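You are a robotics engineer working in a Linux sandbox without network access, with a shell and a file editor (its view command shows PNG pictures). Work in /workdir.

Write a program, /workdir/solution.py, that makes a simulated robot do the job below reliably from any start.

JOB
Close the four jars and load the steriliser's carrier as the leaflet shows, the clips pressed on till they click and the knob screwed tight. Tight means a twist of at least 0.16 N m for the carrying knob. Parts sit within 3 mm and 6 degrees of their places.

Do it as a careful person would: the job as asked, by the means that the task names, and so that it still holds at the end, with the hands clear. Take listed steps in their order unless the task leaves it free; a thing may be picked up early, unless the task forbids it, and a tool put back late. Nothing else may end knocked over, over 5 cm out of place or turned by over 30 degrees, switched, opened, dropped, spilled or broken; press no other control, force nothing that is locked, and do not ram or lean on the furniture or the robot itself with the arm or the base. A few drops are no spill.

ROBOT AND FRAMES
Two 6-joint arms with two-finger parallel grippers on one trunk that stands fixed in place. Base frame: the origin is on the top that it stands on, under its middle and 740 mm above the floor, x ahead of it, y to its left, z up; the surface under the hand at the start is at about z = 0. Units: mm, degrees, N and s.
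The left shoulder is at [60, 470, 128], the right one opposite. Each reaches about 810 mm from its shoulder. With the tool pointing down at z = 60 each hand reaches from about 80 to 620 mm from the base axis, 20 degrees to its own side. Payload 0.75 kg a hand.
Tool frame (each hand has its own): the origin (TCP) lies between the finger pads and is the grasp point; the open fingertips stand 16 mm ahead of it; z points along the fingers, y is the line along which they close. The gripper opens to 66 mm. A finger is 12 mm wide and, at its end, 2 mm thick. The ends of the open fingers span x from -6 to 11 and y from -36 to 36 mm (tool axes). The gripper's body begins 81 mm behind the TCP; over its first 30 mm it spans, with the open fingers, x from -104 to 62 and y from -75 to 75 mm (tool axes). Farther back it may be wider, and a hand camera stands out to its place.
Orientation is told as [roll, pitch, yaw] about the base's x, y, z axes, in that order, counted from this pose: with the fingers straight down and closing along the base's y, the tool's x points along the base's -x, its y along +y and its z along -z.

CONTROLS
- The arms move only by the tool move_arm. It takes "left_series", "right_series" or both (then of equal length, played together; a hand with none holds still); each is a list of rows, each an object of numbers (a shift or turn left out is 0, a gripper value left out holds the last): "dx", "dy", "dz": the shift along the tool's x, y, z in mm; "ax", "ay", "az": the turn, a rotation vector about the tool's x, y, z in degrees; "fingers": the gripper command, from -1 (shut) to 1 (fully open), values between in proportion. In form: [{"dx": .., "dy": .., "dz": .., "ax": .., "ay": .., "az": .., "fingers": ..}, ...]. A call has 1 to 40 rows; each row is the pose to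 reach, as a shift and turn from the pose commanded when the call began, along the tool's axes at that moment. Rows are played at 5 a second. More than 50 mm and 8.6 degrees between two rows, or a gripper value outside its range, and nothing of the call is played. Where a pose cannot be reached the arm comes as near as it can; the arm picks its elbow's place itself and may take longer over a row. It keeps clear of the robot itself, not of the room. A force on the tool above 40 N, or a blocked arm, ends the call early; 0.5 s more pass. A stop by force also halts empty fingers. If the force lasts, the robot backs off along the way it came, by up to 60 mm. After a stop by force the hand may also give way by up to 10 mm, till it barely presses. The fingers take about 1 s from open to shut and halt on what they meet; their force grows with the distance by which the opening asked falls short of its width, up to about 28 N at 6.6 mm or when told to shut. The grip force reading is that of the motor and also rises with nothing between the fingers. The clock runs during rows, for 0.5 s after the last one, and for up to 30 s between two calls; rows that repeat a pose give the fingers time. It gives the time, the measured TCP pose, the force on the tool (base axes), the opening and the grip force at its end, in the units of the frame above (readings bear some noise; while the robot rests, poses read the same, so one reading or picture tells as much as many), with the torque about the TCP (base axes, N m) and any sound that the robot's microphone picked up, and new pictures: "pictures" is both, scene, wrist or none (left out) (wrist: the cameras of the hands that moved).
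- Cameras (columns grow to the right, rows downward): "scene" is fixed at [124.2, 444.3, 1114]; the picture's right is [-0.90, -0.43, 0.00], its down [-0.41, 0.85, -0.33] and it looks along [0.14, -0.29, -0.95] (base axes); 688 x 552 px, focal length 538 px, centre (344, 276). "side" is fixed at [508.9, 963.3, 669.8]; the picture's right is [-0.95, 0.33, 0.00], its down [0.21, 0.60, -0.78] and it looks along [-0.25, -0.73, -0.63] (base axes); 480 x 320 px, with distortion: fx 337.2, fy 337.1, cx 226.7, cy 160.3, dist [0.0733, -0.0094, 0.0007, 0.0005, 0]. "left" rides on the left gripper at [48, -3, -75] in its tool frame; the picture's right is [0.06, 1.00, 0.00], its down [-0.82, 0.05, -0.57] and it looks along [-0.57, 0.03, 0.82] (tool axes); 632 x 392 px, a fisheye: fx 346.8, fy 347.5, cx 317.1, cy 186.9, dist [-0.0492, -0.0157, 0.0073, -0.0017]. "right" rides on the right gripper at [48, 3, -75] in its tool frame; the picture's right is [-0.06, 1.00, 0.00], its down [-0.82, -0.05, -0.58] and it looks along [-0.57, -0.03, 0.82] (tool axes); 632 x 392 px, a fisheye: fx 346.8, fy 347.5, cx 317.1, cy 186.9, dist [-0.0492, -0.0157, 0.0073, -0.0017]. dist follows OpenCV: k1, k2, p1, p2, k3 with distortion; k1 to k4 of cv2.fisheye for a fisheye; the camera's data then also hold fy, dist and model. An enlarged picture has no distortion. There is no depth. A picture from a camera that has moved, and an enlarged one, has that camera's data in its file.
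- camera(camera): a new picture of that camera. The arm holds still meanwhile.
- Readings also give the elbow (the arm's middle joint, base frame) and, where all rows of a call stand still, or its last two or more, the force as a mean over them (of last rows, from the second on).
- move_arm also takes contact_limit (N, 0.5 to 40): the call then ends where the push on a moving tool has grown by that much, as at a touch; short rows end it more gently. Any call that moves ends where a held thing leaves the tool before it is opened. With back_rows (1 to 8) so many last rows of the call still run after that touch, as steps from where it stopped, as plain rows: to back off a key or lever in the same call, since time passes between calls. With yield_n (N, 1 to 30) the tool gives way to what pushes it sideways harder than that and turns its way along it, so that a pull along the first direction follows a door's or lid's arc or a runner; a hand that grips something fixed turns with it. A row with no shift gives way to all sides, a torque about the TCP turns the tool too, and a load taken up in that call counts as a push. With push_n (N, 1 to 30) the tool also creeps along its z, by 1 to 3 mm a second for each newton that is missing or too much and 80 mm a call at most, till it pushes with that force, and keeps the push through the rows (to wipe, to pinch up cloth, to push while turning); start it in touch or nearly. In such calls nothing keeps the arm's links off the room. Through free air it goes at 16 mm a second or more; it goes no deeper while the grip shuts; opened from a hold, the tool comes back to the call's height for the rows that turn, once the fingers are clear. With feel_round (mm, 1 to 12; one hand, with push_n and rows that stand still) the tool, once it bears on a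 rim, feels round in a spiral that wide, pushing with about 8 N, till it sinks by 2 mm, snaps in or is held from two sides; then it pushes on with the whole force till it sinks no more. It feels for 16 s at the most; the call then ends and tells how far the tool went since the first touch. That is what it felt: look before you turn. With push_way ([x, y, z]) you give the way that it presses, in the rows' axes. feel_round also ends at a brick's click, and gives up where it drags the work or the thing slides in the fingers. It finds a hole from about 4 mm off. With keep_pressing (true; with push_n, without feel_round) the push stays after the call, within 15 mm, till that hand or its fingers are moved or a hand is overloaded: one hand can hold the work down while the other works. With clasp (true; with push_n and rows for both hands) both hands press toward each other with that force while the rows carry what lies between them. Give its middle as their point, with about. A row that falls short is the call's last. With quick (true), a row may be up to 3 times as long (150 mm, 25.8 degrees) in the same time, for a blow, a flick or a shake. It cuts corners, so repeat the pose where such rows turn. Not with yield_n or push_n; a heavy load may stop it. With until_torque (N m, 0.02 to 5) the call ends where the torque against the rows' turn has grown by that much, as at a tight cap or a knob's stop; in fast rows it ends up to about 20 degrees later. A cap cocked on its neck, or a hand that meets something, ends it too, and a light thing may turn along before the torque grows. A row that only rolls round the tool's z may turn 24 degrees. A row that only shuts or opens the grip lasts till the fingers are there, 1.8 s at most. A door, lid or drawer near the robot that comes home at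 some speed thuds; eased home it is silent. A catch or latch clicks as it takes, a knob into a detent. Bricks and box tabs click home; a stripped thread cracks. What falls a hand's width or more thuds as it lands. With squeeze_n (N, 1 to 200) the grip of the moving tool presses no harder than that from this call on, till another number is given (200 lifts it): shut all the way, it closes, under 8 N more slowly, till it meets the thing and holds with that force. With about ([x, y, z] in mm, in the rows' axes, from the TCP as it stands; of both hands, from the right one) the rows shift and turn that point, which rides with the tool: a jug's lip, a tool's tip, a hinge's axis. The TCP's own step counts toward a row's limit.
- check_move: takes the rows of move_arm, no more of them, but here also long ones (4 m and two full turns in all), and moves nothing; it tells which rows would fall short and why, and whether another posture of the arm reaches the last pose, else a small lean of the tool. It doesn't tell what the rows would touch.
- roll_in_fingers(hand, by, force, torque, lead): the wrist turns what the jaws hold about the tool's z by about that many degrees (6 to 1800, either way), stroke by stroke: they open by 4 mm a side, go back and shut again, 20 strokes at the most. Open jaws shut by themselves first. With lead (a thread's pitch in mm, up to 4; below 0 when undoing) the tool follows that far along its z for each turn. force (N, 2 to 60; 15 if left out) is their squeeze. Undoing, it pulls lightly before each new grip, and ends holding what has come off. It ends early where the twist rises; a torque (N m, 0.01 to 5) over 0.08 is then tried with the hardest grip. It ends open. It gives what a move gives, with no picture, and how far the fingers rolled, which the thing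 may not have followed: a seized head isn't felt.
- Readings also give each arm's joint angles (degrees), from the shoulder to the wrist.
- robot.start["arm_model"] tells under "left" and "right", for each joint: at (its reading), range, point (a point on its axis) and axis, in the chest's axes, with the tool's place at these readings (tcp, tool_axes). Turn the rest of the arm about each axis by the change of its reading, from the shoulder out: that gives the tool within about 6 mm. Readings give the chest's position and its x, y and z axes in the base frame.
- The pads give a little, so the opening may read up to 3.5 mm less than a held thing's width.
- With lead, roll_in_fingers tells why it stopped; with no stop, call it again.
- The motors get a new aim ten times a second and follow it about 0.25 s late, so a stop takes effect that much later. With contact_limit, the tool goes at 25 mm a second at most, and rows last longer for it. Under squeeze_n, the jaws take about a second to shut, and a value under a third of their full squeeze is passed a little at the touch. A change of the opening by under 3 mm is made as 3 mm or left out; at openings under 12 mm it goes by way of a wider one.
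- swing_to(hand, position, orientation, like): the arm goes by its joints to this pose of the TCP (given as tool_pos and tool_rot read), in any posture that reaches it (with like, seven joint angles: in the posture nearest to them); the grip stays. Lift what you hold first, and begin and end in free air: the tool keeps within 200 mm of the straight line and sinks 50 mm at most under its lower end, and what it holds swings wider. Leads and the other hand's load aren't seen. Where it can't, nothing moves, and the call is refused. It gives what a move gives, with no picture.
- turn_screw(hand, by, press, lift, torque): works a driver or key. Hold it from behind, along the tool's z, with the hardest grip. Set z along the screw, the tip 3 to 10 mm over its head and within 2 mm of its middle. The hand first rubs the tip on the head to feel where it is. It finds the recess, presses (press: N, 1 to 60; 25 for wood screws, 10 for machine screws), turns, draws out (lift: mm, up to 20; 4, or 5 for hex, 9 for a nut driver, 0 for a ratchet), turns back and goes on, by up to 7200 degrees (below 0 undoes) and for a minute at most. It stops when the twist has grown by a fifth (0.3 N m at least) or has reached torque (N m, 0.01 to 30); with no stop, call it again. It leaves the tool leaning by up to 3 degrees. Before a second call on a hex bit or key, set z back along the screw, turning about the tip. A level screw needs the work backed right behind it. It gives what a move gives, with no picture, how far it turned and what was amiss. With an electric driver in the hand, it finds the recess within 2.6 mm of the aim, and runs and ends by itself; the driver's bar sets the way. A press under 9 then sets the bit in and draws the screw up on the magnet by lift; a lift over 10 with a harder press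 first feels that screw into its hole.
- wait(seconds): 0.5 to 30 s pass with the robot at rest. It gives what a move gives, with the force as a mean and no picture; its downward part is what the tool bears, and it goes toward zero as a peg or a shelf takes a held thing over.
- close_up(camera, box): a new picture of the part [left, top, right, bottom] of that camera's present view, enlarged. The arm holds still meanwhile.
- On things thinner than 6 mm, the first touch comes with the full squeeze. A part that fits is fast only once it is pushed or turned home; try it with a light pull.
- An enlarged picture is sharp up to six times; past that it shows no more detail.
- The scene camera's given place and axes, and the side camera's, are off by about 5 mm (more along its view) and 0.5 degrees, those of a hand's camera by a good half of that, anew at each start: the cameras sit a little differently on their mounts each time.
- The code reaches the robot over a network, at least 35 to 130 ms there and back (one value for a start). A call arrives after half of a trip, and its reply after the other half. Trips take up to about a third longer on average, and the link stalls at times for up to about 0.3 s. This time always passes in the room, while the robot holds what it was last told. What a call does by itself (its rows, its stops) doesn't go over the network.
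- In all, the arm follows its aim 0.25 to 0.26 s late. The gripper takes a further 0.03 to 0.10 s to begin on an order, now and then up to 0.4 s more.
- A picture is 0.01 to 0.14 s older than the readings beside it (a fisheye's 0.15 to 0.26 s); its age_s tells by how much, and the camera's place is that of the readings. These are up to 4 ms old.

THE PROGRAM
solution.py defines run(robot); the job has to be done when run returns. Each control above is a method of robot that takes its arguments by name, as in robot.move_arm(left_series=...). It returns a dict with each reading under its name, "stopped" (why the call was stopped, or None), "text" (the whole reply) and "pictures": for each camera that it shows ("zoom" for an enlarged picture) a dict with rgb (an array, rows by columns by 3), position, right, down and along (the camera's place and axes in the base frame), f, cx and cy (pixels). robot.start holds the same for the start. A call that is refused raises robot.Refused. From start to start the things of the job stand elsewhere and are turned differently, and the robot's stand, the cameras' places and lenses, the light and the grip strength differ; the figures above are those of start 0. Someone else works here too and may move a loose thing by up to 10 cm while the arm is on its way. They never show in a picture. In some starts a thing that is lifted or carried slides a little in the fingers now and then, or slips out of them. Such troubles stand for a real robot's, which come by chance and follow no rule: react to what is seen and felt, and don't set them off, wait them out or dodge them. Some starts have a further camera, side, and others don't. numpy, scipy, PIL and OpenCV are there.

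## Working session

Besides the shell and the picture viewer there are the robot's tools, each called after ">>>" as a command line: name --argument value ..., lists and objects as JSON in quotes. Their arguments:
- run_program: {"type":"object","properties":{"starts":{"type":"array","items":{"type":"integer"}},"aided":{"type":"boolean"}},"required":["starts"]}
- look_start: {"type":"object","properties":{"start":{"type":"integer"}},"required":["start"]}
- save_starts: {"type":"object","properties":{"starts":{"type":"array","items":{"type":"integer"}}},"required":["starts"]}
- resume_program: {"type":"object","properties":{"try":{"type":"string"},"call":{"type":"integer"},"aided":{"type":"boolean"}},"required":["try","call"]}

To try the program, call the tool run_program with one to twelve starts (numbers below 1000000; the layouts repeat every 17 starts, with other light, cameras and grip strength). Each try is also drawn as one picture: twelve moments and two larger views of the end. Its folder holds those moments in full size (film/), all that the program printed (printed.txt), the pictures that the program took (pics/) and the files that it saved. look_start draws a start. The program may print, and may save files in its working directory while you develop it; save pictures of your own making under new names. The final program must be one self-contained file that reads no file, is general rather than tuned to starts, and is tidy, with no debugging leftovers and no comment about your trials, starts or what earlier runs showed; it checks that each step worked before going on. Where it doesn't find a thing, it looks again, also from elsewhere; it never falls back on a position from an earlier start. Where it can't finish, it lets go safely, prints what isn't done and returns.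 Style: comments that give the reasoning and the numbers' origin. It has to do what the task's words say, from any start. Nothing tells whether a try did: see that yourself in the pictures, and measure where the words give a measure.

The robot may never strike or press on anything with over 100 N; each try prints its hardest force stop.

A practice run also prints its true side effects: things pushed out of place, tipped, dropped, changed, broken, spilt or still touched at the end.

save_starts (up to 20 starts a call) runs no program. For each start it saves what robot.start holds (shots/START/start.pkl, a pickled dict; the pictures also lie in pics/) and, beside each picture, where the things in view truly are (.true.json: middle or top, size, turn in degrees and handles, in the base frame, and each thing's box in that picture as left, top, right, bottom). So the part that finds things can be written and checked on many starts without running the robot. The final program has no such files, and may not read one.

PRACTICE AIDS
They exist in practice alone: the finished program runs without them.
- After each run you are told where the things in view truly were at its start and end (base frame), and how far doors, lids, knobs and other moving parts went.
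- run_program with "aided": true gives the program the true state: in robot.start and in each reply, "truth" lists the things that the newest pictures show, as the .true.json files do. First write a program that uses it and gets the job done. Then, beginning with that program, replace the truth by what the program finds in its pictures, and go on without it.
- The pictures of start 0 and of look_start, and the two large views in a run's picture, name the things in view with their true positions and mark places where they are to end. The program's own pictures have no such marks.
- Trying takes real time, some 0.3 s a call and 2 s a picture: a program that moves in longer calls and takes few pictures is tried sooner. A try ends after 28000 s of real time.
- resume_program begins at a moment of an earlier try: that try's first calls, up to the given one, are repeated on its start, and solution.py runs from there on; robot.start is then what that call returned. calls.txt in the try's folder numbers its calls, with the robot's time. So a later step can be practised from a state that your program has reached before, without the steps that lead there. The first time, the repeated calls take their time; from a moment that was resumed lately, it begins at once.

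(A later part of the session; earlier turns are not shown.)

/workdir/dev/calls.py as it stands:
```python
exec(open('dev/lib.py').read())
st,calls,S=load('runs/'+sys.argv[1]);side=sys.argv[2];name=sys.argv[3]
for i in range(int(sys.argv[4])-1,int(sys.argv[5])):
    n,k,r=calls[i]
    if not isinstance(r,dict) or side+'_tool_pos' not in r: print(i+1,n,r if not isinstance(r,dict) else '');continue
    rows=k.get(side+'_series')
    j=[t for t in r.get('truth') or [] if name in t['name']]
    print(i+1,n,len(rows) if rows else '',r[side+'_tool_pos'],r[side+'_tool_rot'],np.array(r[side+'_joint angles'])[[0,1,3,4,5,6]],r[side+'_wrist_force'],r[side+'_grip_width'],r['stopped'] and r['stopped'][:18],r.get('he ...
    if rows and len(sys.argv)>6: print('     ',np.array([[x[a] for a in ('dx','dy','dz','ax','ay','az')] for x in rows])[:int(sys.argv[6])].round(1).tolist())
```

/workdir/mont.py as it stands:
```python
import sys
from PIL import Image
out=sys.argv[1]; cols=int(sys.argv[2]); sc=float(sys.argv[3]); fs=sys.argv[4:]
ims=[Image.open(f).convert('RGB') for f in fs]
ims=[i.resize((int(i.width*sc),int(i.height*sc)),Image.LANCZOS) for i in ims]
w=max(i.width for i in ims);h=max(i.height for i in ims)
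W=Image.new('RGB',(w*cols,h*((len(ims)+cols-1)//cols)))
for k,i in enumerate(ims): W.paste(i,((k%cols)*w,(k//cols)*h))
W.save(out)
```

View /workdir/runs/041_start277/film.png

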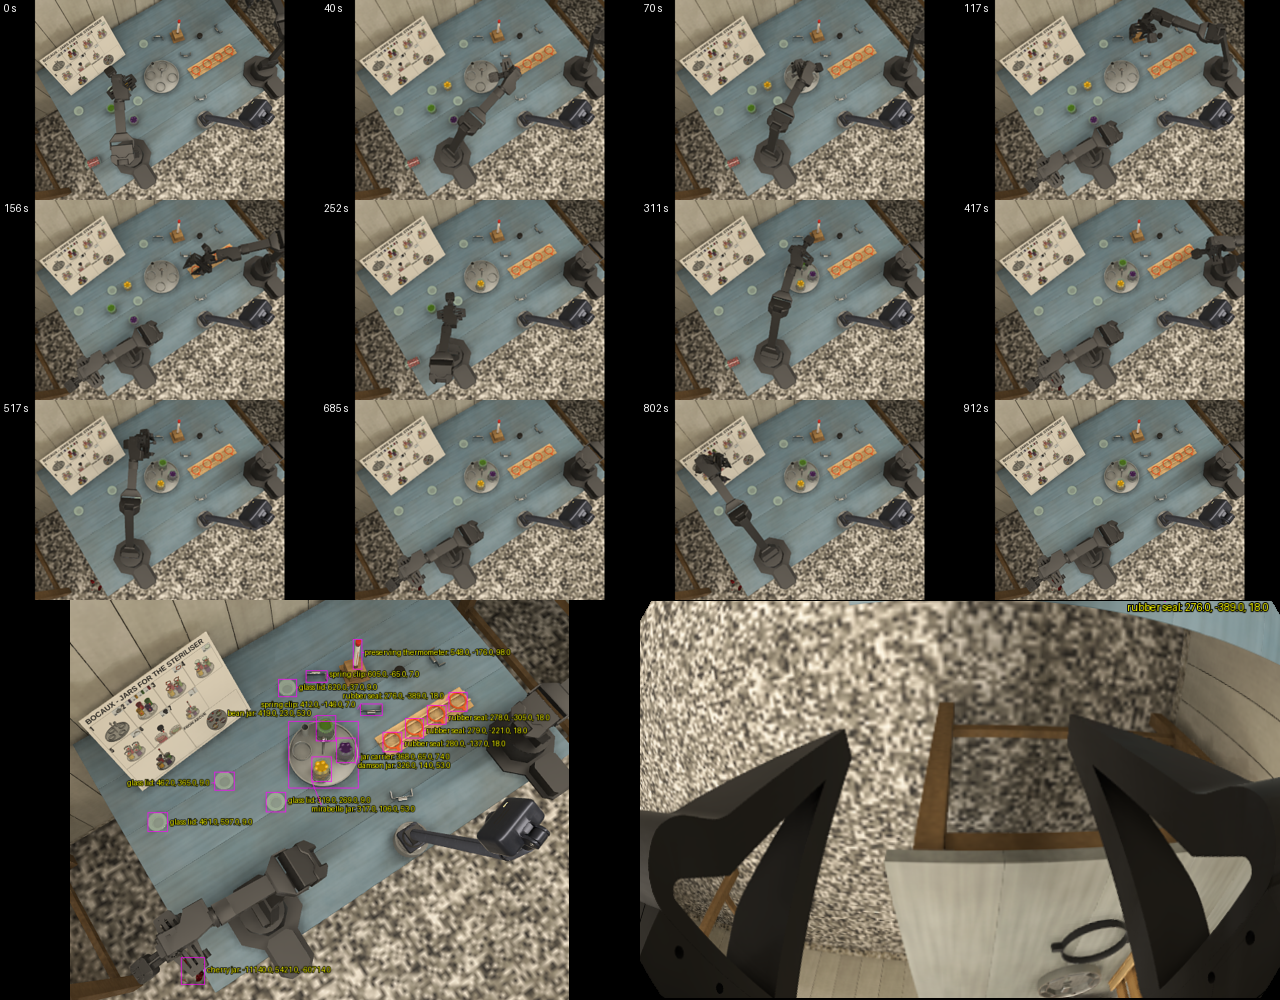

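```bash
cd /workdir; F='cal |settle|  in [08]|found .*\[\]|look_around'; grep -v -E "$F" runs/041_start277/out.txt | cut -c1-190 | awk -F'[][]' '$2>=186 && $2<=225'; python3 dev/calls.py 041_start277 left "cherry jar" 190 215 | cut -c1-220; grep -l "plan \[('left', [0-9]*, [0-9]*, \[[0-9., -]*\]), ('left', 0, 0" runs/0[34]*/out.txt | wc -l; for r in runs/03[6-9]_* runs/04[01]_*; do n=${r##*start}; if [ $((n%17)) = 5 ]; then echo $r; grep -E "plan|TROUBLE|cherry jar \[" $r/out.txt | head -8 | cut -c1-150; fi; done
```

```text
[188] measure bean jar moved [-0.97  2.98 -0.03  1.93  0.37  0.89] score 0.70 seen 1.00
[188] LET GO bean jar [-0.66  0.15  0.67] 0.8649102655016634 1.8072053786907283
[188]    truth bean jar [419.0, 23.0, 53.0] -137.0 0 [12.0, 93.0]
[188] PLACED bean jar [-0.66  0.15  0.67] 0.8649102655016634 1.8072053786907283 t 313.8
[188]    truth bean jar [419.0, 23.0, 53.0] -137.0 0 [12.0, 93.0]
[188] plan [('left', 13, 45, [150.0, 200.0]), ('left', 0, 0, [426.0, 102.0])] 3.22
[193] measure cherry jar moved [ 0.49 -0.25 -2.39 -1.25  0.68  0.37] score 0.53 seen 1.00
[200] measure cherry jar moved [ 0.07  3.12 -0.31  0.12  0.    0.22] score 0.54 seen 1.00
[203] gripped 49.9 32.4 skew 0
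[204]   lift [ 0.59 -0.18 -0.34]
[206]   scores 0.60 0.62 
[206] in hand cherry jar [ 1.04  0.21 -0.65  0.03  0.39  0.48] score 0.62 seen 0.62 open 49.9 slide [ 1.27 -0.02 -2.12  0.03 -0.13  0.48]
[207] TROUBLE the left arm was stopped: stopped in row 5 (left hand): the held thing left the tool; the commanded pose is now the measured one ['  File "solution.py", line 1435, in go_by_joi
[209] TROUBLE the cherry jar is not where it was ['  File "solution.py", line 2683, in recover', '    ~~~~~~~~~~~~~~~~~^^', '    raise Lost(load.thing)']
[209] STEP BACK
[220] EXAMINE cherry jar [190.61 660.31 142.46] {0} [] score 0.20 [176.82 619.32  28.22 -73.65  64.67  75.64] 88.5943168967647
[220]    truth mirabelle jar [317.0, 106.0, 53.0] -133.0 0 [12.0, 93.0]
[220] EXAMINE cherry jar [190.61 660.31 142.46] {0} [14, 30] score 0.20 [176.82 619.32  28.22 -73.65  64.67  75.64] 88.5943168967647
[220]    truth mirabelle jar [317.0, 106.0, 53.0] -133.0 0 [12.0, 93.0]
190 move_arm 15 [484.5, 505.6, 146.9] [-5.0, 11.4, -6.4] [ -6.   22.7  74.9   2.5  94.6 -12. ] [13.3, 1.2, 0.7] 65.5 None  [150.0, 674.0, 25.0]
191 move_arm 15 [134.0, 692.2, 81.8] [-1.8, 41.7, 74.0] [-73.4  12.7 113.3   2.2  95.7   0.6] [0.7, 1.4, 3.7] 65.5 None  [150.0, 674.0, 25.0]
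192 wait  [134.0, 692.0, 81.6] [-1.8, 41.7, 74.0] [-73.4  12.8 113.3   2.2  95.7   0.6] [0.4, 1.0, 4.7] 65.5 None  [150.0, 674.0, 25.0]
193 close_up 
194 move_arm 7 [147.2, 705.1, 43.4] [-1.4, 42.6, 74.5] [-72.1  20.4 111.    3.   91.3   1.8] [0.9, 1.1, 4.3] 65.5 None  [150.0, 674.0, 25.0]
195 swing_to  [148.9, 704.3, 41.0] [-1.9, 43.4, 75.3] [-72.4  21.1 110.8   3.9  91.4   2.2] [-2.7, -7.3, 0.3] 65.5 None  [150.0, 674.0, 25.0]
196 swing_to  [146.6, 702.4, 39.4] [-2.1, 42.7, 74.1] [-72.2  20.6 111.8   3.3  90.4   1.3] [1.9, 9.9, -2.8] 65.5 None  [150.0, 674.0, 25.0]
197 swing_to  [149.2, 704.7, 41.4] [-1.9, 43.2, 75.2] [-72.3  21.  110.8   3.9  91.4   2.2] [-3.2, -7.5, 1.3] 65.5 None  [150.0, 674.0, 25.0]
198 swing_to  [146.1, 701.1, 38.5] [-1.9, 43.2, 74.2] [-72.3  20.8 111.9   3.3  90.5   1.4] [2.1, 8.6, -4.6] 65.5 None  [150.0, 674.0, 25.0]
199 wait  [146.0, 701.1, 38.6] [-1.8, 43.0, 74.2] [-72.2  20.6 112.    3.2  90.3   1.4] [2.3, 9.2, -4.0] 65.5 None  [150.0, 674.0, 25.0]
200 close_up 
201 swing_to  [146.5, 691.1, 28.7] [-2.2, 42.9, 73.9] [-71.7  20.6 114.6   3.7  87.7   1.4] [3.1, 8.8, -4.0] 65.5 None  [150.0, 674.0, 25.0]
202 swing_to  [144.9, 685.2, 21.5] [-2.1, 43.3, 74.1] [-71.7  21.1 116.1   3.7  86.2   1.4] [0.2, 2.5, 3.6] 65.5 None  [150.0, 674.0, 25.0]
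203 move_arm 3 [144.7, 684.8, 20.8] [-2.0, 43.5, 74.1] [-71.7  21.2 116.1   3.7  86.1   1.4] [1.6, 8.1, 5.3] 49.9 None  [151.0, 674.0, 25.0]
204 move_arm 4 [145.2, 684.7, 44.4] [-2.0, 43.6, 74.1] [-71.6  18.1 115.3   3.7  90.2   1.8] [1.0, 1.9, -9.3] 49.9 None  [151.0, 674.0, 49.0]
205 wait  [145.3, 684.9, 44.6] [-2.0, 43.6, 74.1] [-71.6  18.  115.2   3.7  90.2   1.8] [-0.1, 1.0, -8.4] 49.9 None  [151.0, 674.0, 49.0]
206 close_up 
207 move_arm 22 [167.7, 684.9, 138.1] [-2.1, 43.5, 69.8] [-66.8   9.3 106.7   4.4 107.3   3.4] [1.4, 3.0, 0.7] 0.0 stopped in row 5 ( crash [-11140.0, 5421.0, -60714.0]
208 swing_to  [167.7, 684.9, 138.1] [-2.1, 43.5, 69.8] [-66.8   9.3 106.8   4.4 107.3   3.4] [0.8, 2.1, -0.7] 0.0 None  [-11140.0, 5421.0, -60714.0]
209 move_arm 3 [167.7, 684.9, 138.1] [-2.1, 43.5, 69.8] [-66.8   9.3 106.8   4.4 107.3   3.4] [0.6, 2.4, -0.7] 0.0 None  [-11140.0, 5421.0, -60714.0]
210 move_arm 4 [173.3, 704.3, 157.7] [-1.7, 43.5, 70.3] [-67.2  11.3  99.9   4.2 112.2   3.8] [-3.4, -7.6, -2.3] 0.0 None  [-11140.0, 5421.0, -60714.0]
211 move_arm 7 [172.7, 690.4, 239.6] [-1.1, 22.8, 66.4] [-64.5  -6.6  98.3   2.  111.    2.4] [0.8, 1.2, -4.9] 0.0 None  [-11140.0, 5421.0, -60714.0]
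212 move_arm 3 [172.7, 690.7, 240.1] [-1.1, 22.6, 66.4] [-64.5  -6.6  98.3   2.  111.    2.5] [0.9, 1.1, -4.1] 65.9 None  [-11140.0, 5421.0, -60714.0]
213 wait  [172.8, 690.8, 240.3] [-1.1, 22.5, 66.4] [-64.5  -6.7  98.2   2.  111.    2.5] [0.8, 1.3, -3.1] 65.9 None  [-11140.0, 5421.0, -60714.0]
214 camera 
215 move_arm 4 [166.3, 714.7, 128.2] [-3.7, 34.5, 80.1] [-72.5   8.3 106.1   8.1  99.4   7.6] [0.9, 1.0, 4.1] 65.9 None  [-11140.0, 5421.0, -60714.0]
12
runs/038_start243
[21]   found cherry jar []
[91]   found cherry jar ['[154. 661.  28.] 0.58/0.60']
[91] cherry jar [145.65 622.8   25.66 -60.06  72.29  62.29]
[91] plan [('left', 0, 0, [319.0, 94.0])] 1.07
[123] plan [('left', 0, 0, [329.0, 1.0])] 1.08
[156] plan [('left', 2, 10, [422.0, 11.0])] 1.2
[190] plan [('left', 10, 45, [150.0, 200.0]), ('left', 0, 0, [412.0, 104.0])] 3.22
[210] in hand cherry jar [ 0.35  0.01  0.01  0.   -0.41  0.35] score 0.65 0.67 seen 0.54 open 49.9 slide [ 1.08  0.03 -1.54 -0.09 -0.67  0.38] 
runs/039_start260
[21]   found cherry jar ['[148. 677.  28.] 0.62/0.75']
[89] cherry jar [140.54 638.61  25.66 -61.54  71.5   63.78]
[89] plan [('left', 0, 0, [317.0, 111.0])] 1.07
[127] plan [('left', 0, 0, [327.0, 18.0])] 1.08
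[158] plan [('left', 2, 10, [420.0, 29.0])] 1.2
[194] plan [('left', 10, 45, [150.0, 200.0]), ('left', 0, 0, [409.0, 121.0])] 3.23
[212] in hand cherry jar [ 0.18  0.34 -0.54 -0.01 -0.07  0.3 ] score 0.67 0.64 seen 0.60 open 49.7 slide [-0.27  0.18 -0.96 -0.01  0.11  0.3 ] 
[216] in hand cherry jar [ 0.65 -0.05 -0.37 -0.01  0.29 -0.02] score 0.79 0.81 seen 0.58 open 49.7 slide [ 0.26  0.14 -1.18 -0.02  0.4   0.27] 
runs/041_start277
[21]   found cherry jar ['[168. 661.  28.] 0.63/0.58']
[87] cherry jar [160.06 622.56  25.66 -60.9   71.72  63.22]
[87] plan [('left', 0, 0, [333.0, 92.0])] 1.07
[123] plan [('left', 0, 0, [343.0, -0.0])] 1.08
[154] plan [('left', 2, 10, [436.0, 10.0])] 1.2
[188] plan [('left', 13, 45, [150.0, 200.0]), ('left', 0, 0, [426.0, 102.0])] 3.22
[206] in hand cherry jar [ 1.04  0.21 -0.65  0.03  0.39  0.48] score 0.62 seen 0.62 open 49.9 slide [ 1.27 -0.02 -2.12  0.03 -0.13  0.48]
[207] TROUBLE the left arm was stopped: stopped in row 5 (left hand): the held thing left the tool; the commanded pose is now the measured one ['  Fil
```

```bash
cd /workdir; F='cal |settle|  in [08]|found .*\[\]|look_around|scores'; grep -v -E "$F" runs/041_start275/out.txt | cut -c1-190 | grep -n -B8 -A22 "left the tool" | head -60; grep -E "EXAMINE" runs/041_start275/out.txt | cut -c1-170 | head -30; ls runs/041_start275/*.snap | tail -12
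```

```text
221-[547] PLACED lid [ 0.28 -0.26  0.59] -0.660134049134129 0.0313431931228324 t 832.4
222-[547]    truth glass lid [298.0, 135.0, 95.0] 83.0 0 [87.0, 104.0]
223-[547] plan [('left', 0, 0, [382.0, 45.0])] 1.09
224-[551] measure lid moved [ 0.32 -0.04  0.11 -0.03  0.07  0.07] score 0.96 seen 1.00
225-[556] measure lid moved [-0.07 -0.09  0.1  -0.01 -0.03 -0.49] score 0.96 seen 1.00
226-[559] gripped 55.5 33.0 skew 0
227-[560]   lift [0.37 0.07 0.44]
228-[562] in hand lid [0.09 0.01 0.14 0.04 0.01 0.2 ] score 0.93 seen 0.84 open 55.5 slide [-0.03  0.01 -0.95  0.04  0.1   0.2 ]
229:[563] TROUBLE the left arm was stopped: stopped in row 8 (left hand): the held thing left the tool; the commanded pose is now the measured one ['  File "solution.py", line 1435, in go_by_joi
230-[565] TROUBLE the lid is not where it was ['  File "solution.py", line 2683, in recover', '    ~~~~~~~~~~~~~~~~~^^', '    raise Lost(load.thing)']
231-[565] STEP BACK
232-[570]   found lid ['[227. 391.   9.] 0.46/0.79']
233-[576] EXAMINE lid [353.2  219.97 156.97] {0} [] score 0.29 [346.15 207.68  24.17  72.13  62.97 -77.25] 86.32658930939043
234-[576]    truth glass lid [393.0, 139.0, 95.0] 4.0 0 [87.0, 104.0]
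235-[576] EXAMINE lid [353.2  219.97 156.97] {0} [14, 30] score 0.29 [346.15 207.68  24.17  72.13  62.97 -77.25] 86.32658930939043
236-[576]    truth glass lid [393.0, 139.0, 95.0] 4.0 0 [87.0, 104.0]
237-[592]   found lid ['[227. 391.   9.] 0.68/0.91', '[746. 312.   9.] 0.26/0.15']
238-[592]   found lid ['[227. 391.   9.] 0.46/0.79', '[332. 170.   9.] 0.53/0.70']
239-[600] EXAMINE lid [331.55 169.67   8.5 ] {0, 26, 12.0} [] score 0.50 [331.93 168.02  34.08   3.89 179.77   7.11] 175.47303637787607
240-[600]    truth glass lid [344.0, 171.0, 26.0] 46.0 168 [9.0, 43.0]
241-[600] EXAMINE lid [331.55 169.67   8.5 ] {0, 26, 12.0} [14, 30] score 0.92 [ 332.57  168.88   34.43   -4.75 -178.21  -19.5 ] 167.49815280551033
242-[600]    truth glass lid [344.0, 171.0, 26.0] 46.0 168 [9.0, 43.0]
243-[600] plan [('left', 1, 10, [291.0, 42.0])] 1.13
244-[604] measure lid moved [-0.02  0.1  -0.04  0.1   0.18  0.  ] score 0.97 seen 1.00
245-[609] measure lid moved [ 0.33 -0.31  0.11 -0.02 -0.04  0.  ] score 0.98 seen 1.00
246-[614] gripped 55.4 32.7 skew 0
247-[615]   lift [ 0.56 -0.6   0.27]
248-[617] in hand lid [-0.25  0.01 -0.18  0.04 -0.03  0.12] score 0.95 seen 0.83 open 55.4 slide [-0.76  0.02 -0.92  0.04 -0.13  0.12]
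249-[621] measure seal moved [-0.81 -1.6  -0.54  0.22 -0.01  0.11] score 0.93 seen 1.00
250-[624] in hand lid [-0.02  0.02 -0.02 -0.01 -0.06 -0.  ] score 0.94 seen 0.83 open 55.4 slide [-0.76  0.04 -0.93  0.02 -0.19  0.11]
251-[629]   down 4.2 [-0.25  0.59  3.5 ] [0.8, -1.9, 2.8] None None
[576] EXAMINE lid [353.2  219.97 156.97] {0} [] score 0.29 [346.15 207.68  24.17  72.13  62.97 -77.25] 86.32658930939043
[576] EXAMINE lid [353.2  219.97 156.97] {0} [14, 30] score 0.29 [346.15 207.68  24.17  72.13  62.97 -77.25] 86.32658930939043
[600] EXAMINE lid [331.55 169.67   8.5 ] {0, 26, 12.0} [] score 0.50 [331.93 168.02  34.08   3.89 179.77   7.11] 175.47303637787607
[600] EXAMINE lid [331.55 169.67   8.5 ] {0, 26, 12.0} [14, 30] score 0.92 [ 332.57  168.88   34.43   -4.75 -178.21  -19.5 ] 167.49815280551033
[645] EXAMINE lid [332.5  171.29  24.89] {0, 26, 12.0} [] score 0.47 [ 332.79  169.07   35.85   -3.73 -179.68   -6.94] 175.5730137737381
[645] EXAMINE lid [332.5  171.29  24.89] {0, 26, 12.0} [14, 30] score 0.92 [ 332.62  169.03   34.47   -4.42 -178.23  -19.49] 167.50236191268027
[654] EXAMINE lid [332.55 171.44  24.93] {0, 26, 12.0} [] score 0.46 [ 332.46  168.52   35.1     2.23 -179.57   -6.56] 175.80332874032172
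[654] EXAMINE lid [332.55 171.44  24.93] {0, 26, 12.0} [14, 30] score 0.92 [ 332.64  168.96   34.42   -4.35 -178.2   -19.55] 167.4645769777796
[663] EXAMINE lid [332.57 171.38  24.87] {0, 26, 12.0} [] score 0.48 [ 332.25  168.37   34.43   -7.9  -178.85   -6.79] 175.57203968275698
[663] EXAMINE lid [332.57 171.38  24.87] {0, 26, 12.0} [14, 30] score 0.92 [ 332.66  169.03   34.26   -4.73 -178.19  -19.51] 167.4861045605831
[690] EXAMINE lid [277.29  -5.18   8.5 ] {0, 26, 12.0} [] score 0.43 [274.91  12.85  39.14 -31.8   85.7   32.09] 89.82771198331316
[690] EXAMINE lid [277.29  -5.18   8.5 ] {0, 26, 12.0} [14, 30] score 0.43 [274.91  12.85  39.14 -31.8   85.7   32.09] 89.82771198331316
[701] EXAMINE lid [269.51  32.9    8.5 ] {0, 90, 104, 12.0, 26, 93} [] score 0.89 [289.76  41.29  86.6    0.07  -0.14   1.35] 0.15367625829346232
[736] EXAMINE lid [335.99  42.26   8.5 ] {0, 26, 12.0} [] score 0.28 [308.53  34.96  28.15   3.22  91.37  -3.41] 91.41157714672659
[736] EXAMINE lid [335.99  42.26   8.5 ] {0, 26, 12.0} [14, 30] score 0.28 [308.53  34.96  28.15   3.22  91.37  -3.41] 91.41157714672659
[759] EXAMINE lid [345.82 -13.46   8.51] {0, 26, 12.0} [] score 0.34 [322.5  -12.62  25.08 -64.59  75.07  61.74] 92.50487223877424
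[759] EXAMINE lid [345.82 -13.46   8.51] {0, 26, 12.0} [14, 30] score 0.34 [322.5  -12.62  25.08 -64.59  75.07  61.74] 92.50487223877424
[786] EXAMINE lid [324.89 121.19   8.51] {0, 26, 12.0} [] score 0.16 [ 351.35  104.93   53.42 -125.88    3.03  125.41] 90.20894640064735
[786] EXAMINE lid [324.89 121.19   8.51] {0, 26, 12.0} [14, 30] score 0.26 [341.11 134.15  56.96  28.49  78.95  -8.79] 83.82523945549221
[792] EXAMINE lid [319.75 170.9    8.49] {0, 26, 12.0} [] score 0.43 [332.2  168.58  33.48  -3.7  179.6    9.62] 173.87031661456297
[792] EXAMINE lid [319.75 170.9    8.49] {0, 26, 12.0} [14, 30] score 0.90 [332.69 168.97  34.43  -7.3  178.64  19.6 ] 167.48566115292516
[819] EXAMINE lid [276.68  -4.24   8.5 ] {0, 26, 12.0} [] score 0.41 [273.15  14.59  40.81 -30.51  86.4   30.28] 90.21092390448746
[819] EXAMINE lid [276.68  -4.24   8.5 ] {0, 26, 12.0} [14, 30] score 0.41 [273.15  14.59  40.81 -30.51  86.4   30.28] 90.21092390448746
[830] EXAMINE lid [269.71  32.81   8.5 ] {0, 90, 104, 12.0, 26, 93} [] score 0.91 [289.64  41.1   86.77  -0.    -0.09   0.7 ] 0.09081124138021689
[882] EXAMINE lid [345.38 -12.7    8.5 ] {0, 26, 12.0} [] score 0.33 [378.18  -8.28  23.99 -85.53  60.09  81.44] 92.4490829423695
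[882] EXAMINE lid [345.38 -12.7    8.5 ] {0, 26, 12.0} [14, 30] score 0.33 [378.18  -8.28  23.99 -85.53  60.09  81.44] 92.4490829423695
[909] EXAMINE lid [324.48 120.53   8.5 ] {0, 26, 12.0, 93} [] score 0.26 [296.94 134.49 106.81  -0.76 179.12  -0.06] 179.11588021391626
[909] EXAMINE lid [324.48 120.53   8.5 ] {0, 26, 12.0, 93} [14, 30] score 0.29 [293.4  138.93 109.66   1.52 162.34  -8.42] 161.59219436890137
[951] EXAMINE lid [332.06 184.27  28.5 ] {0, 26, 12.0} [] score 0.44 [332.65 168.63  35.4   -4.25 179.74   6.07] 176.1302812460047
[951] EXAMINE lid [332.06 184.27  28.5 ] {0, 26, 12.0} [14, 30] score 0.90 [ 332.81  168.98   34.67    2.1  -178.71  -19.6 ] 167.48104776563707
runs/041_start275/s0517.snap
runs/041_start275/s0538.snap
runs/041_start275/s0547.snap
runs/041_start275/s0563.snap
runs/041_start275/s0565.snap
runs/041_start275/s0624.snap
runs/041_start275/s0635.snap
runs/041_start275/s0645.snap
runs/041_start275/s0654.snap
runs/041_start275/s0663.snap
runs/041_start275/s0792.snap
runs/041_start275/s0951.snap
```

```bash
cd /workdir; python3 mont.py /tmp/m.png 2 0.8 $(ls runs/041_start275/v0645_* | tail -2); python3 dev/calls.py 041_start275 left "lid" 559 566 | cut -c1-220; grep -v -E "$F" runs/041_start272/out.txt | head -0; F='settle|  in [08]|found .*\[\]|look_around|scores'; grep -v -E "$F" runs/041_start272/out.txt | cut -c1-190 | grep -E "cal |TROUBLE|scene carrier|\] carrier|plan|BRING|EXAMINE|found" | head -120 | cut -c1-160
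```

```text
559 move_arm 3 [435.8, 288.4, 23.1] [0.8, 1.1, -29.6] [ 26.2  22.1 100.3  -1.   58.7  -2.8] [3.3, -1.4, 8.5] 55.5 None  [393.0, 139.0, 95.0]
560 move_arm 3 [436.2, 288.5, 40.5] [0.9, 1.1, -29.6] [26.2 20.5 99.1 -1.1 61.5 -2.9] [0.6, -0.3, -7.1] 55.5 None  [393.0, 139.0, 95.0]
561 wait  [436.5, 288.4, 40.9] [0.9, 1.0, -29.6] [26.2 20.4 99.1 -1.1 61.5 -2.9] [1.3, -0.6, -6.5] 55.5 None  [393.0, 139.0, 95.0]
562 close_up 
563 move_arm 14 [369.5, 221.7, 171.2] [0.9, 0.9, -45.3] [39.3  8.4 90.2 -1.  82.2 -5.9] [1.0, 0.0, 1.6] 0.0 stopped in row 8 (  [393.0, 139.0, 95.0]
564 swing_to  [368.7, 221.0, 171.1] [0.7, 0.8, -45.3] [39.3  8.4 90.2 -0.8 82.2 -5.9] [0.9, -0.5, -0.1] 0.0 None  [393.0, 139.0, 95.0]
565 move_arm 3 [368.8, 221.0, 171.2] [0.7, 0.8, -45.3] [39.3  8.4 90.2 -0.8 82.1 -5.9] [0.1, -0.7, 0.9] 0.0 None  [393.0, 139.0, 95.0]
566 move_arm 4 [368.0, 222.2, 199.5] [0.8, 0.9, -45.2] [39.3  7.6 85.9 -0.9 87.4 -6. ] [1.8, 0.1, -5.3] 0.0 None  [393.0, 139.0, 95.0]
[23] scene carrier [381.26  48.04  -2.17   0.29  -0.02 -92.59] 0.8880202533465938
[23]   found leaflet ['[704. 257. 131.] 0.32/0.98']
[23]   found stand ['[ 578. -156.   23.] 0.77/0.79']
[23]   found seal ['[ 229. -133.   17.] 0.77/0.97', '[ 217. -385.   17.] 0.79/0.96', '[ 225. -217.   17.] 0.76/0.96', '[ 221. -301.   17.] 0.76/0.96']
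[23]   found rack ['[ 228. -259.    2.] 0.26/0.96']
[23]   found cherry jar ['[202. 306.  39.] 0.73/0.64']
[23]   found bean jar ['[499. 336.  39.] 0.65/0.64']
[23]   found mirabelle jar ['[487. 590.  39.] 0.67/0.73']
[23]   found damson jar ['[562.  75.  39.] 0.38/0.72']
[23]   found lid ['[561. 183.   9.] 0.54/0.87', '[436. 454.   9.] 0.55/0.86', '[219. 423.   9.] 0.56/0.83', '[185.  46.   9.] 0.48/0.81']
[23]   found knob ['[ 517. -372.   17.] 0.94/0.86']
[23]   found thermometer ['[ 578. -156.   98.] 0.98/0.93']
[23]   found clip ['[ 652. -236.    7.] 0.39/0.74', '[ 315. -241.    7.] 0.36/0.72', '[ 538. -254.    7.] 0.39/0.68', '[564. -12.   7.] 0.40/0.54']
[54] cal left 0.88 0.98
[54] cal miss [0.08]
[54] cal left 0.87 0.98
[54] cal miss [0.44 0.48]
[54] cal left 0.14 0.89
[54] cal miss [0.44 0.48]
[54] cal left 0.17 0.98
[54] cal miss [0.44 0.48]
[54] cal left 0.18 0.92
[54] cal miss [0.44 0.48]
[54] cal left 0.19 0.96
[54] cal miss [0.44 0.48]
[54] cal left 0.15 0.99
[54] cal miss [0.44 0.48]
[54] cal left 0.25 0.86
[54] cal miss [0.44 0.48]
[54] cal left 0.18 0.99
[54] cal miss [0.44 0.48]
[54] cal left 0.88 0.98
[54] cal left 0.87 0.98
[54] cal left 0.15 0.85
[54] cal left 0.16 0.98
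[54] cal left 0.18 0.92
[54] cal left 0.19 0.96
[54] cal left 0.15 0.99
[54] cal left 0.25 0.86
[54] cal left 0.18 0.99
[54] TROUBLE the left camera's views of the carrier do not agree ['  File "solution.py", line 1585, in set_up', '    ~~~~~~~~~~~~~~~~~~~~~~~~~~~~~~~~~~~~~~~^^^^
[70] scene carrier [417.73 -38.96   0.23  -0.02  -0.01 -88.93] 0.8876493526620624
[70]   found leaflet ['[704. 256. 131.] 0.32/0.98']
[70]   found stand ['[ 578. -156.   23.] 0.77/0.81']
[70]   found seal ['[ 228. -133.   17.] 0.77/0.97', '[ 217. -385.   17.] 0.79/0.96', '[ 225. -217.   17.] 0.76/0.96', '[ 221. -301.   17.] 0.76/0.95']
[70]   found rack ['[ 228. -259.    2.] 0.26/0.96']
[70]   found cherry jar ['[203. 306.  39.] 0.73/0.66']
[70]   found bean jar ['[499. 336.  39.] 0.66/0.65']
[70]   found mirabelle jar ['[487. 590.  39.] 0.67/0.71']
[70]   found damson jar ['[562.  75.  39.] 0.39/0.71']
[70]   found lid ['[561. 183.   9.] 0.57/0.87', '[436. 454.   9.] 0.57/0.86', '[219. 423.   9.] 0.58/0.82', '[185.  46.   9.] 0.53/0.81']
[70]   found knob ['[ 516. -372.   17.] 0.93/0.85']
[70]   found thermometer ['[ 578. -156.   98.] 0.98/0.94']
[70]   found clip ['[ 652. -235.    7.] 0.39/0.74', '[ 315. -241.    7.] 0.35/0.72', '[ 538. -254.    7.] 0.40/0.67', '[564. -12.   7.] 0.33/0.57']
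[102] cal left 0.88 0.97
[102] cal miss [0.13]
[102] cal left 0.91 0.95
[102] cal miss [0.5  0.39]
[102] cal left 0.9 0.75
[102] cal miss [0.4  1.02 0.87]
[102] cal left 0.87 0.96
[102] cal miss [0.22 1.6  0.8  1.18]
[102] cal left 0.88 0.98
[102] cal miss [0.9  1.82 0.73 1.37 1.56]
[102] cal left 0.88 0.98
[102] cal miss [0.97 1.93 0.81 1.72 1.5  1.46]
[102] cal left 0.89 0.95
[102] cal miss [0.95 2.21 1.05 1.35 1.97 1.44 1.45]
[102] cal left 0.91 0.98
[102] cal miss [0.97 2.42 1.06 1.55 2.03 1.43 1.26 0.72]
[102] cal left 0.89 0.97
[102] cal miss [1.19 2.38 1.03 1.63 2.   1.4  1.23 0.65 0.76]
[102] cal left 0.88 0.97
[102] cal left 0.91 0.95
[102] cal left 0.9 0.75
[102] cal left 0.87 0.96
[102] cal left 0.88 0.98
[102] cal left 0.88 0.98
[102] cal left 0.89 0.95
[102] cal left 0.91 0.98
[102] cal left 0.89 0.97
[102] cal miss [1.19 2.38 1.03 1.63 2.   1.39 1.23 0.65 0.76]
[137] cal right 0.89 1.0
[137] cal miss [0.11]
[137] cal right 0.84 0.82
[137] cal miss [2.82 2.54]
[137] cal right 0.85 0.84
[137] cal miss [3.06 2.83 1.02]
[137] cal right 0.85 0.95
[137] cal miss [3.24 3.62 1.26 1.17]
[137] cal right 0.88 0.98
[137] cal miss [3.36 4.43 1.31 0.96 1.14]
[137] cal right 0.85 0.95
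[137] cal miss [3.53 4.63 1.43 1.14 1.02 1.  ]
[137] cal right 0.84 1.0
[137] cal miss [3.45 4.96 1.52 0.94 0.89 1.05 0.99]
[137] cal right 0.88 0.97
[137] cal miss [2.96 5.53 1.63 1.04 0.7  1.53 0.87 1.49]
[137] cal right 0.85 0.95
[137] cal miss [3.24 4.99 1.76 1.08 0.8  1.52 1.09 1.92 1.43]
[137] cal right 0.89 1.0
[137] cal right 0.84 0.82
[137] cal right 0.85 0.84
[137] cal right 0.85 0.95
[137] cal right 0.88 0.98
[137] cal right 0.85 0.95
[137] cal right 0.84 1.0
[137] cal right 0.88 0.97
[137] cal right 0.85 0.95
[137] cal miss [3.24 4.99 1.77 1.08 0.82 1.53 1.09 1.92 1.44]
[141]   found clip ['[564. -13.   7.] 0.32/0.74']
[141] carrier [417.73 -38.96   0.     0.     0.   -88.93]
[141] plan [('left', 2, 10, [370.0, 7.0])] 1.13
[179] plan [('left', 4, 20, [463.0, 9.0])] 1.33
[210] plan [('left', 6, 30, [372.0, -87.0])] 1.67
[247] plan [('left', 0, 0, [110.0, 160.0]), ('right', 4, 20, [465.0, -85.0])] 2.44
[274] plan [('right', 4, 20, [465.0, -85.0])] 1.32
[316] plan [('right', 0, 0, [373.0, -88.0])] 1.42
[357] plan [('right', 0, 0, [369.0, 7.0])] 1.5
[417] plan [('right', 0, 0, [467.0, -86.0])] 1.36
```

View /tmp/m.png

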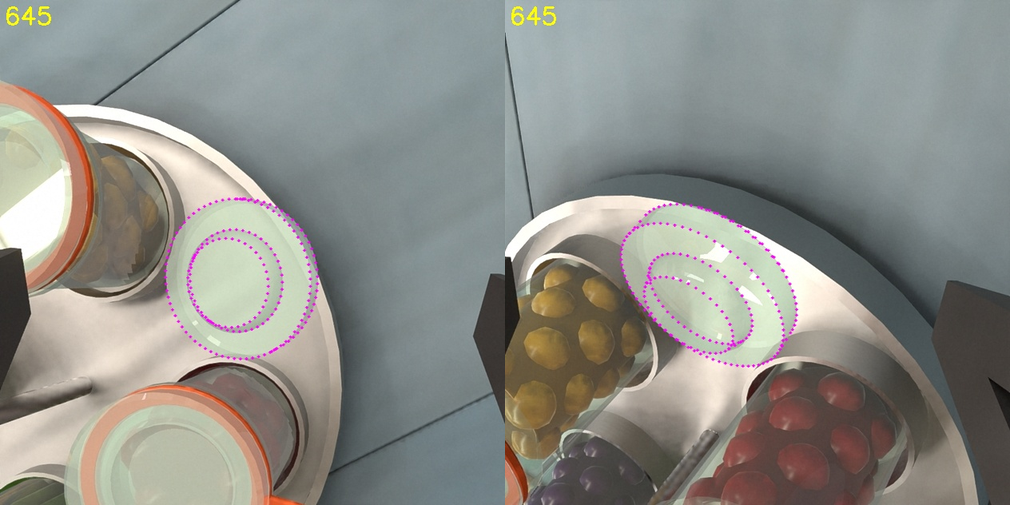

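```bash
cd /workdir; ls; wc -l src/*; cat mk.sh; cat dev/cur.py
```

```text
dev
mk.sh
mont.py
pics
runs
shots
solution.py
src
start0
   121 src/a_geometry.py
   103 src/b_camera.py
   346 src/c_arm.py
   147 src/d_room.py
   234 src/e_edges.py
   102 src/f_shapes.py
   240 src/g_find.py
   382 src/h_bench.py
   239 src/i_plan.py
   391 src/j_hands.py
   465 src/k_job.py
  2770 total
#!/bin/bash
cd /workdir; cat src/[a-z]_*.py dev/cur.py "$@" dev/rec.py > solution.py; python3 -c "import ast;ast.parse(open('solution.py').read())"
RESUME=[]
```

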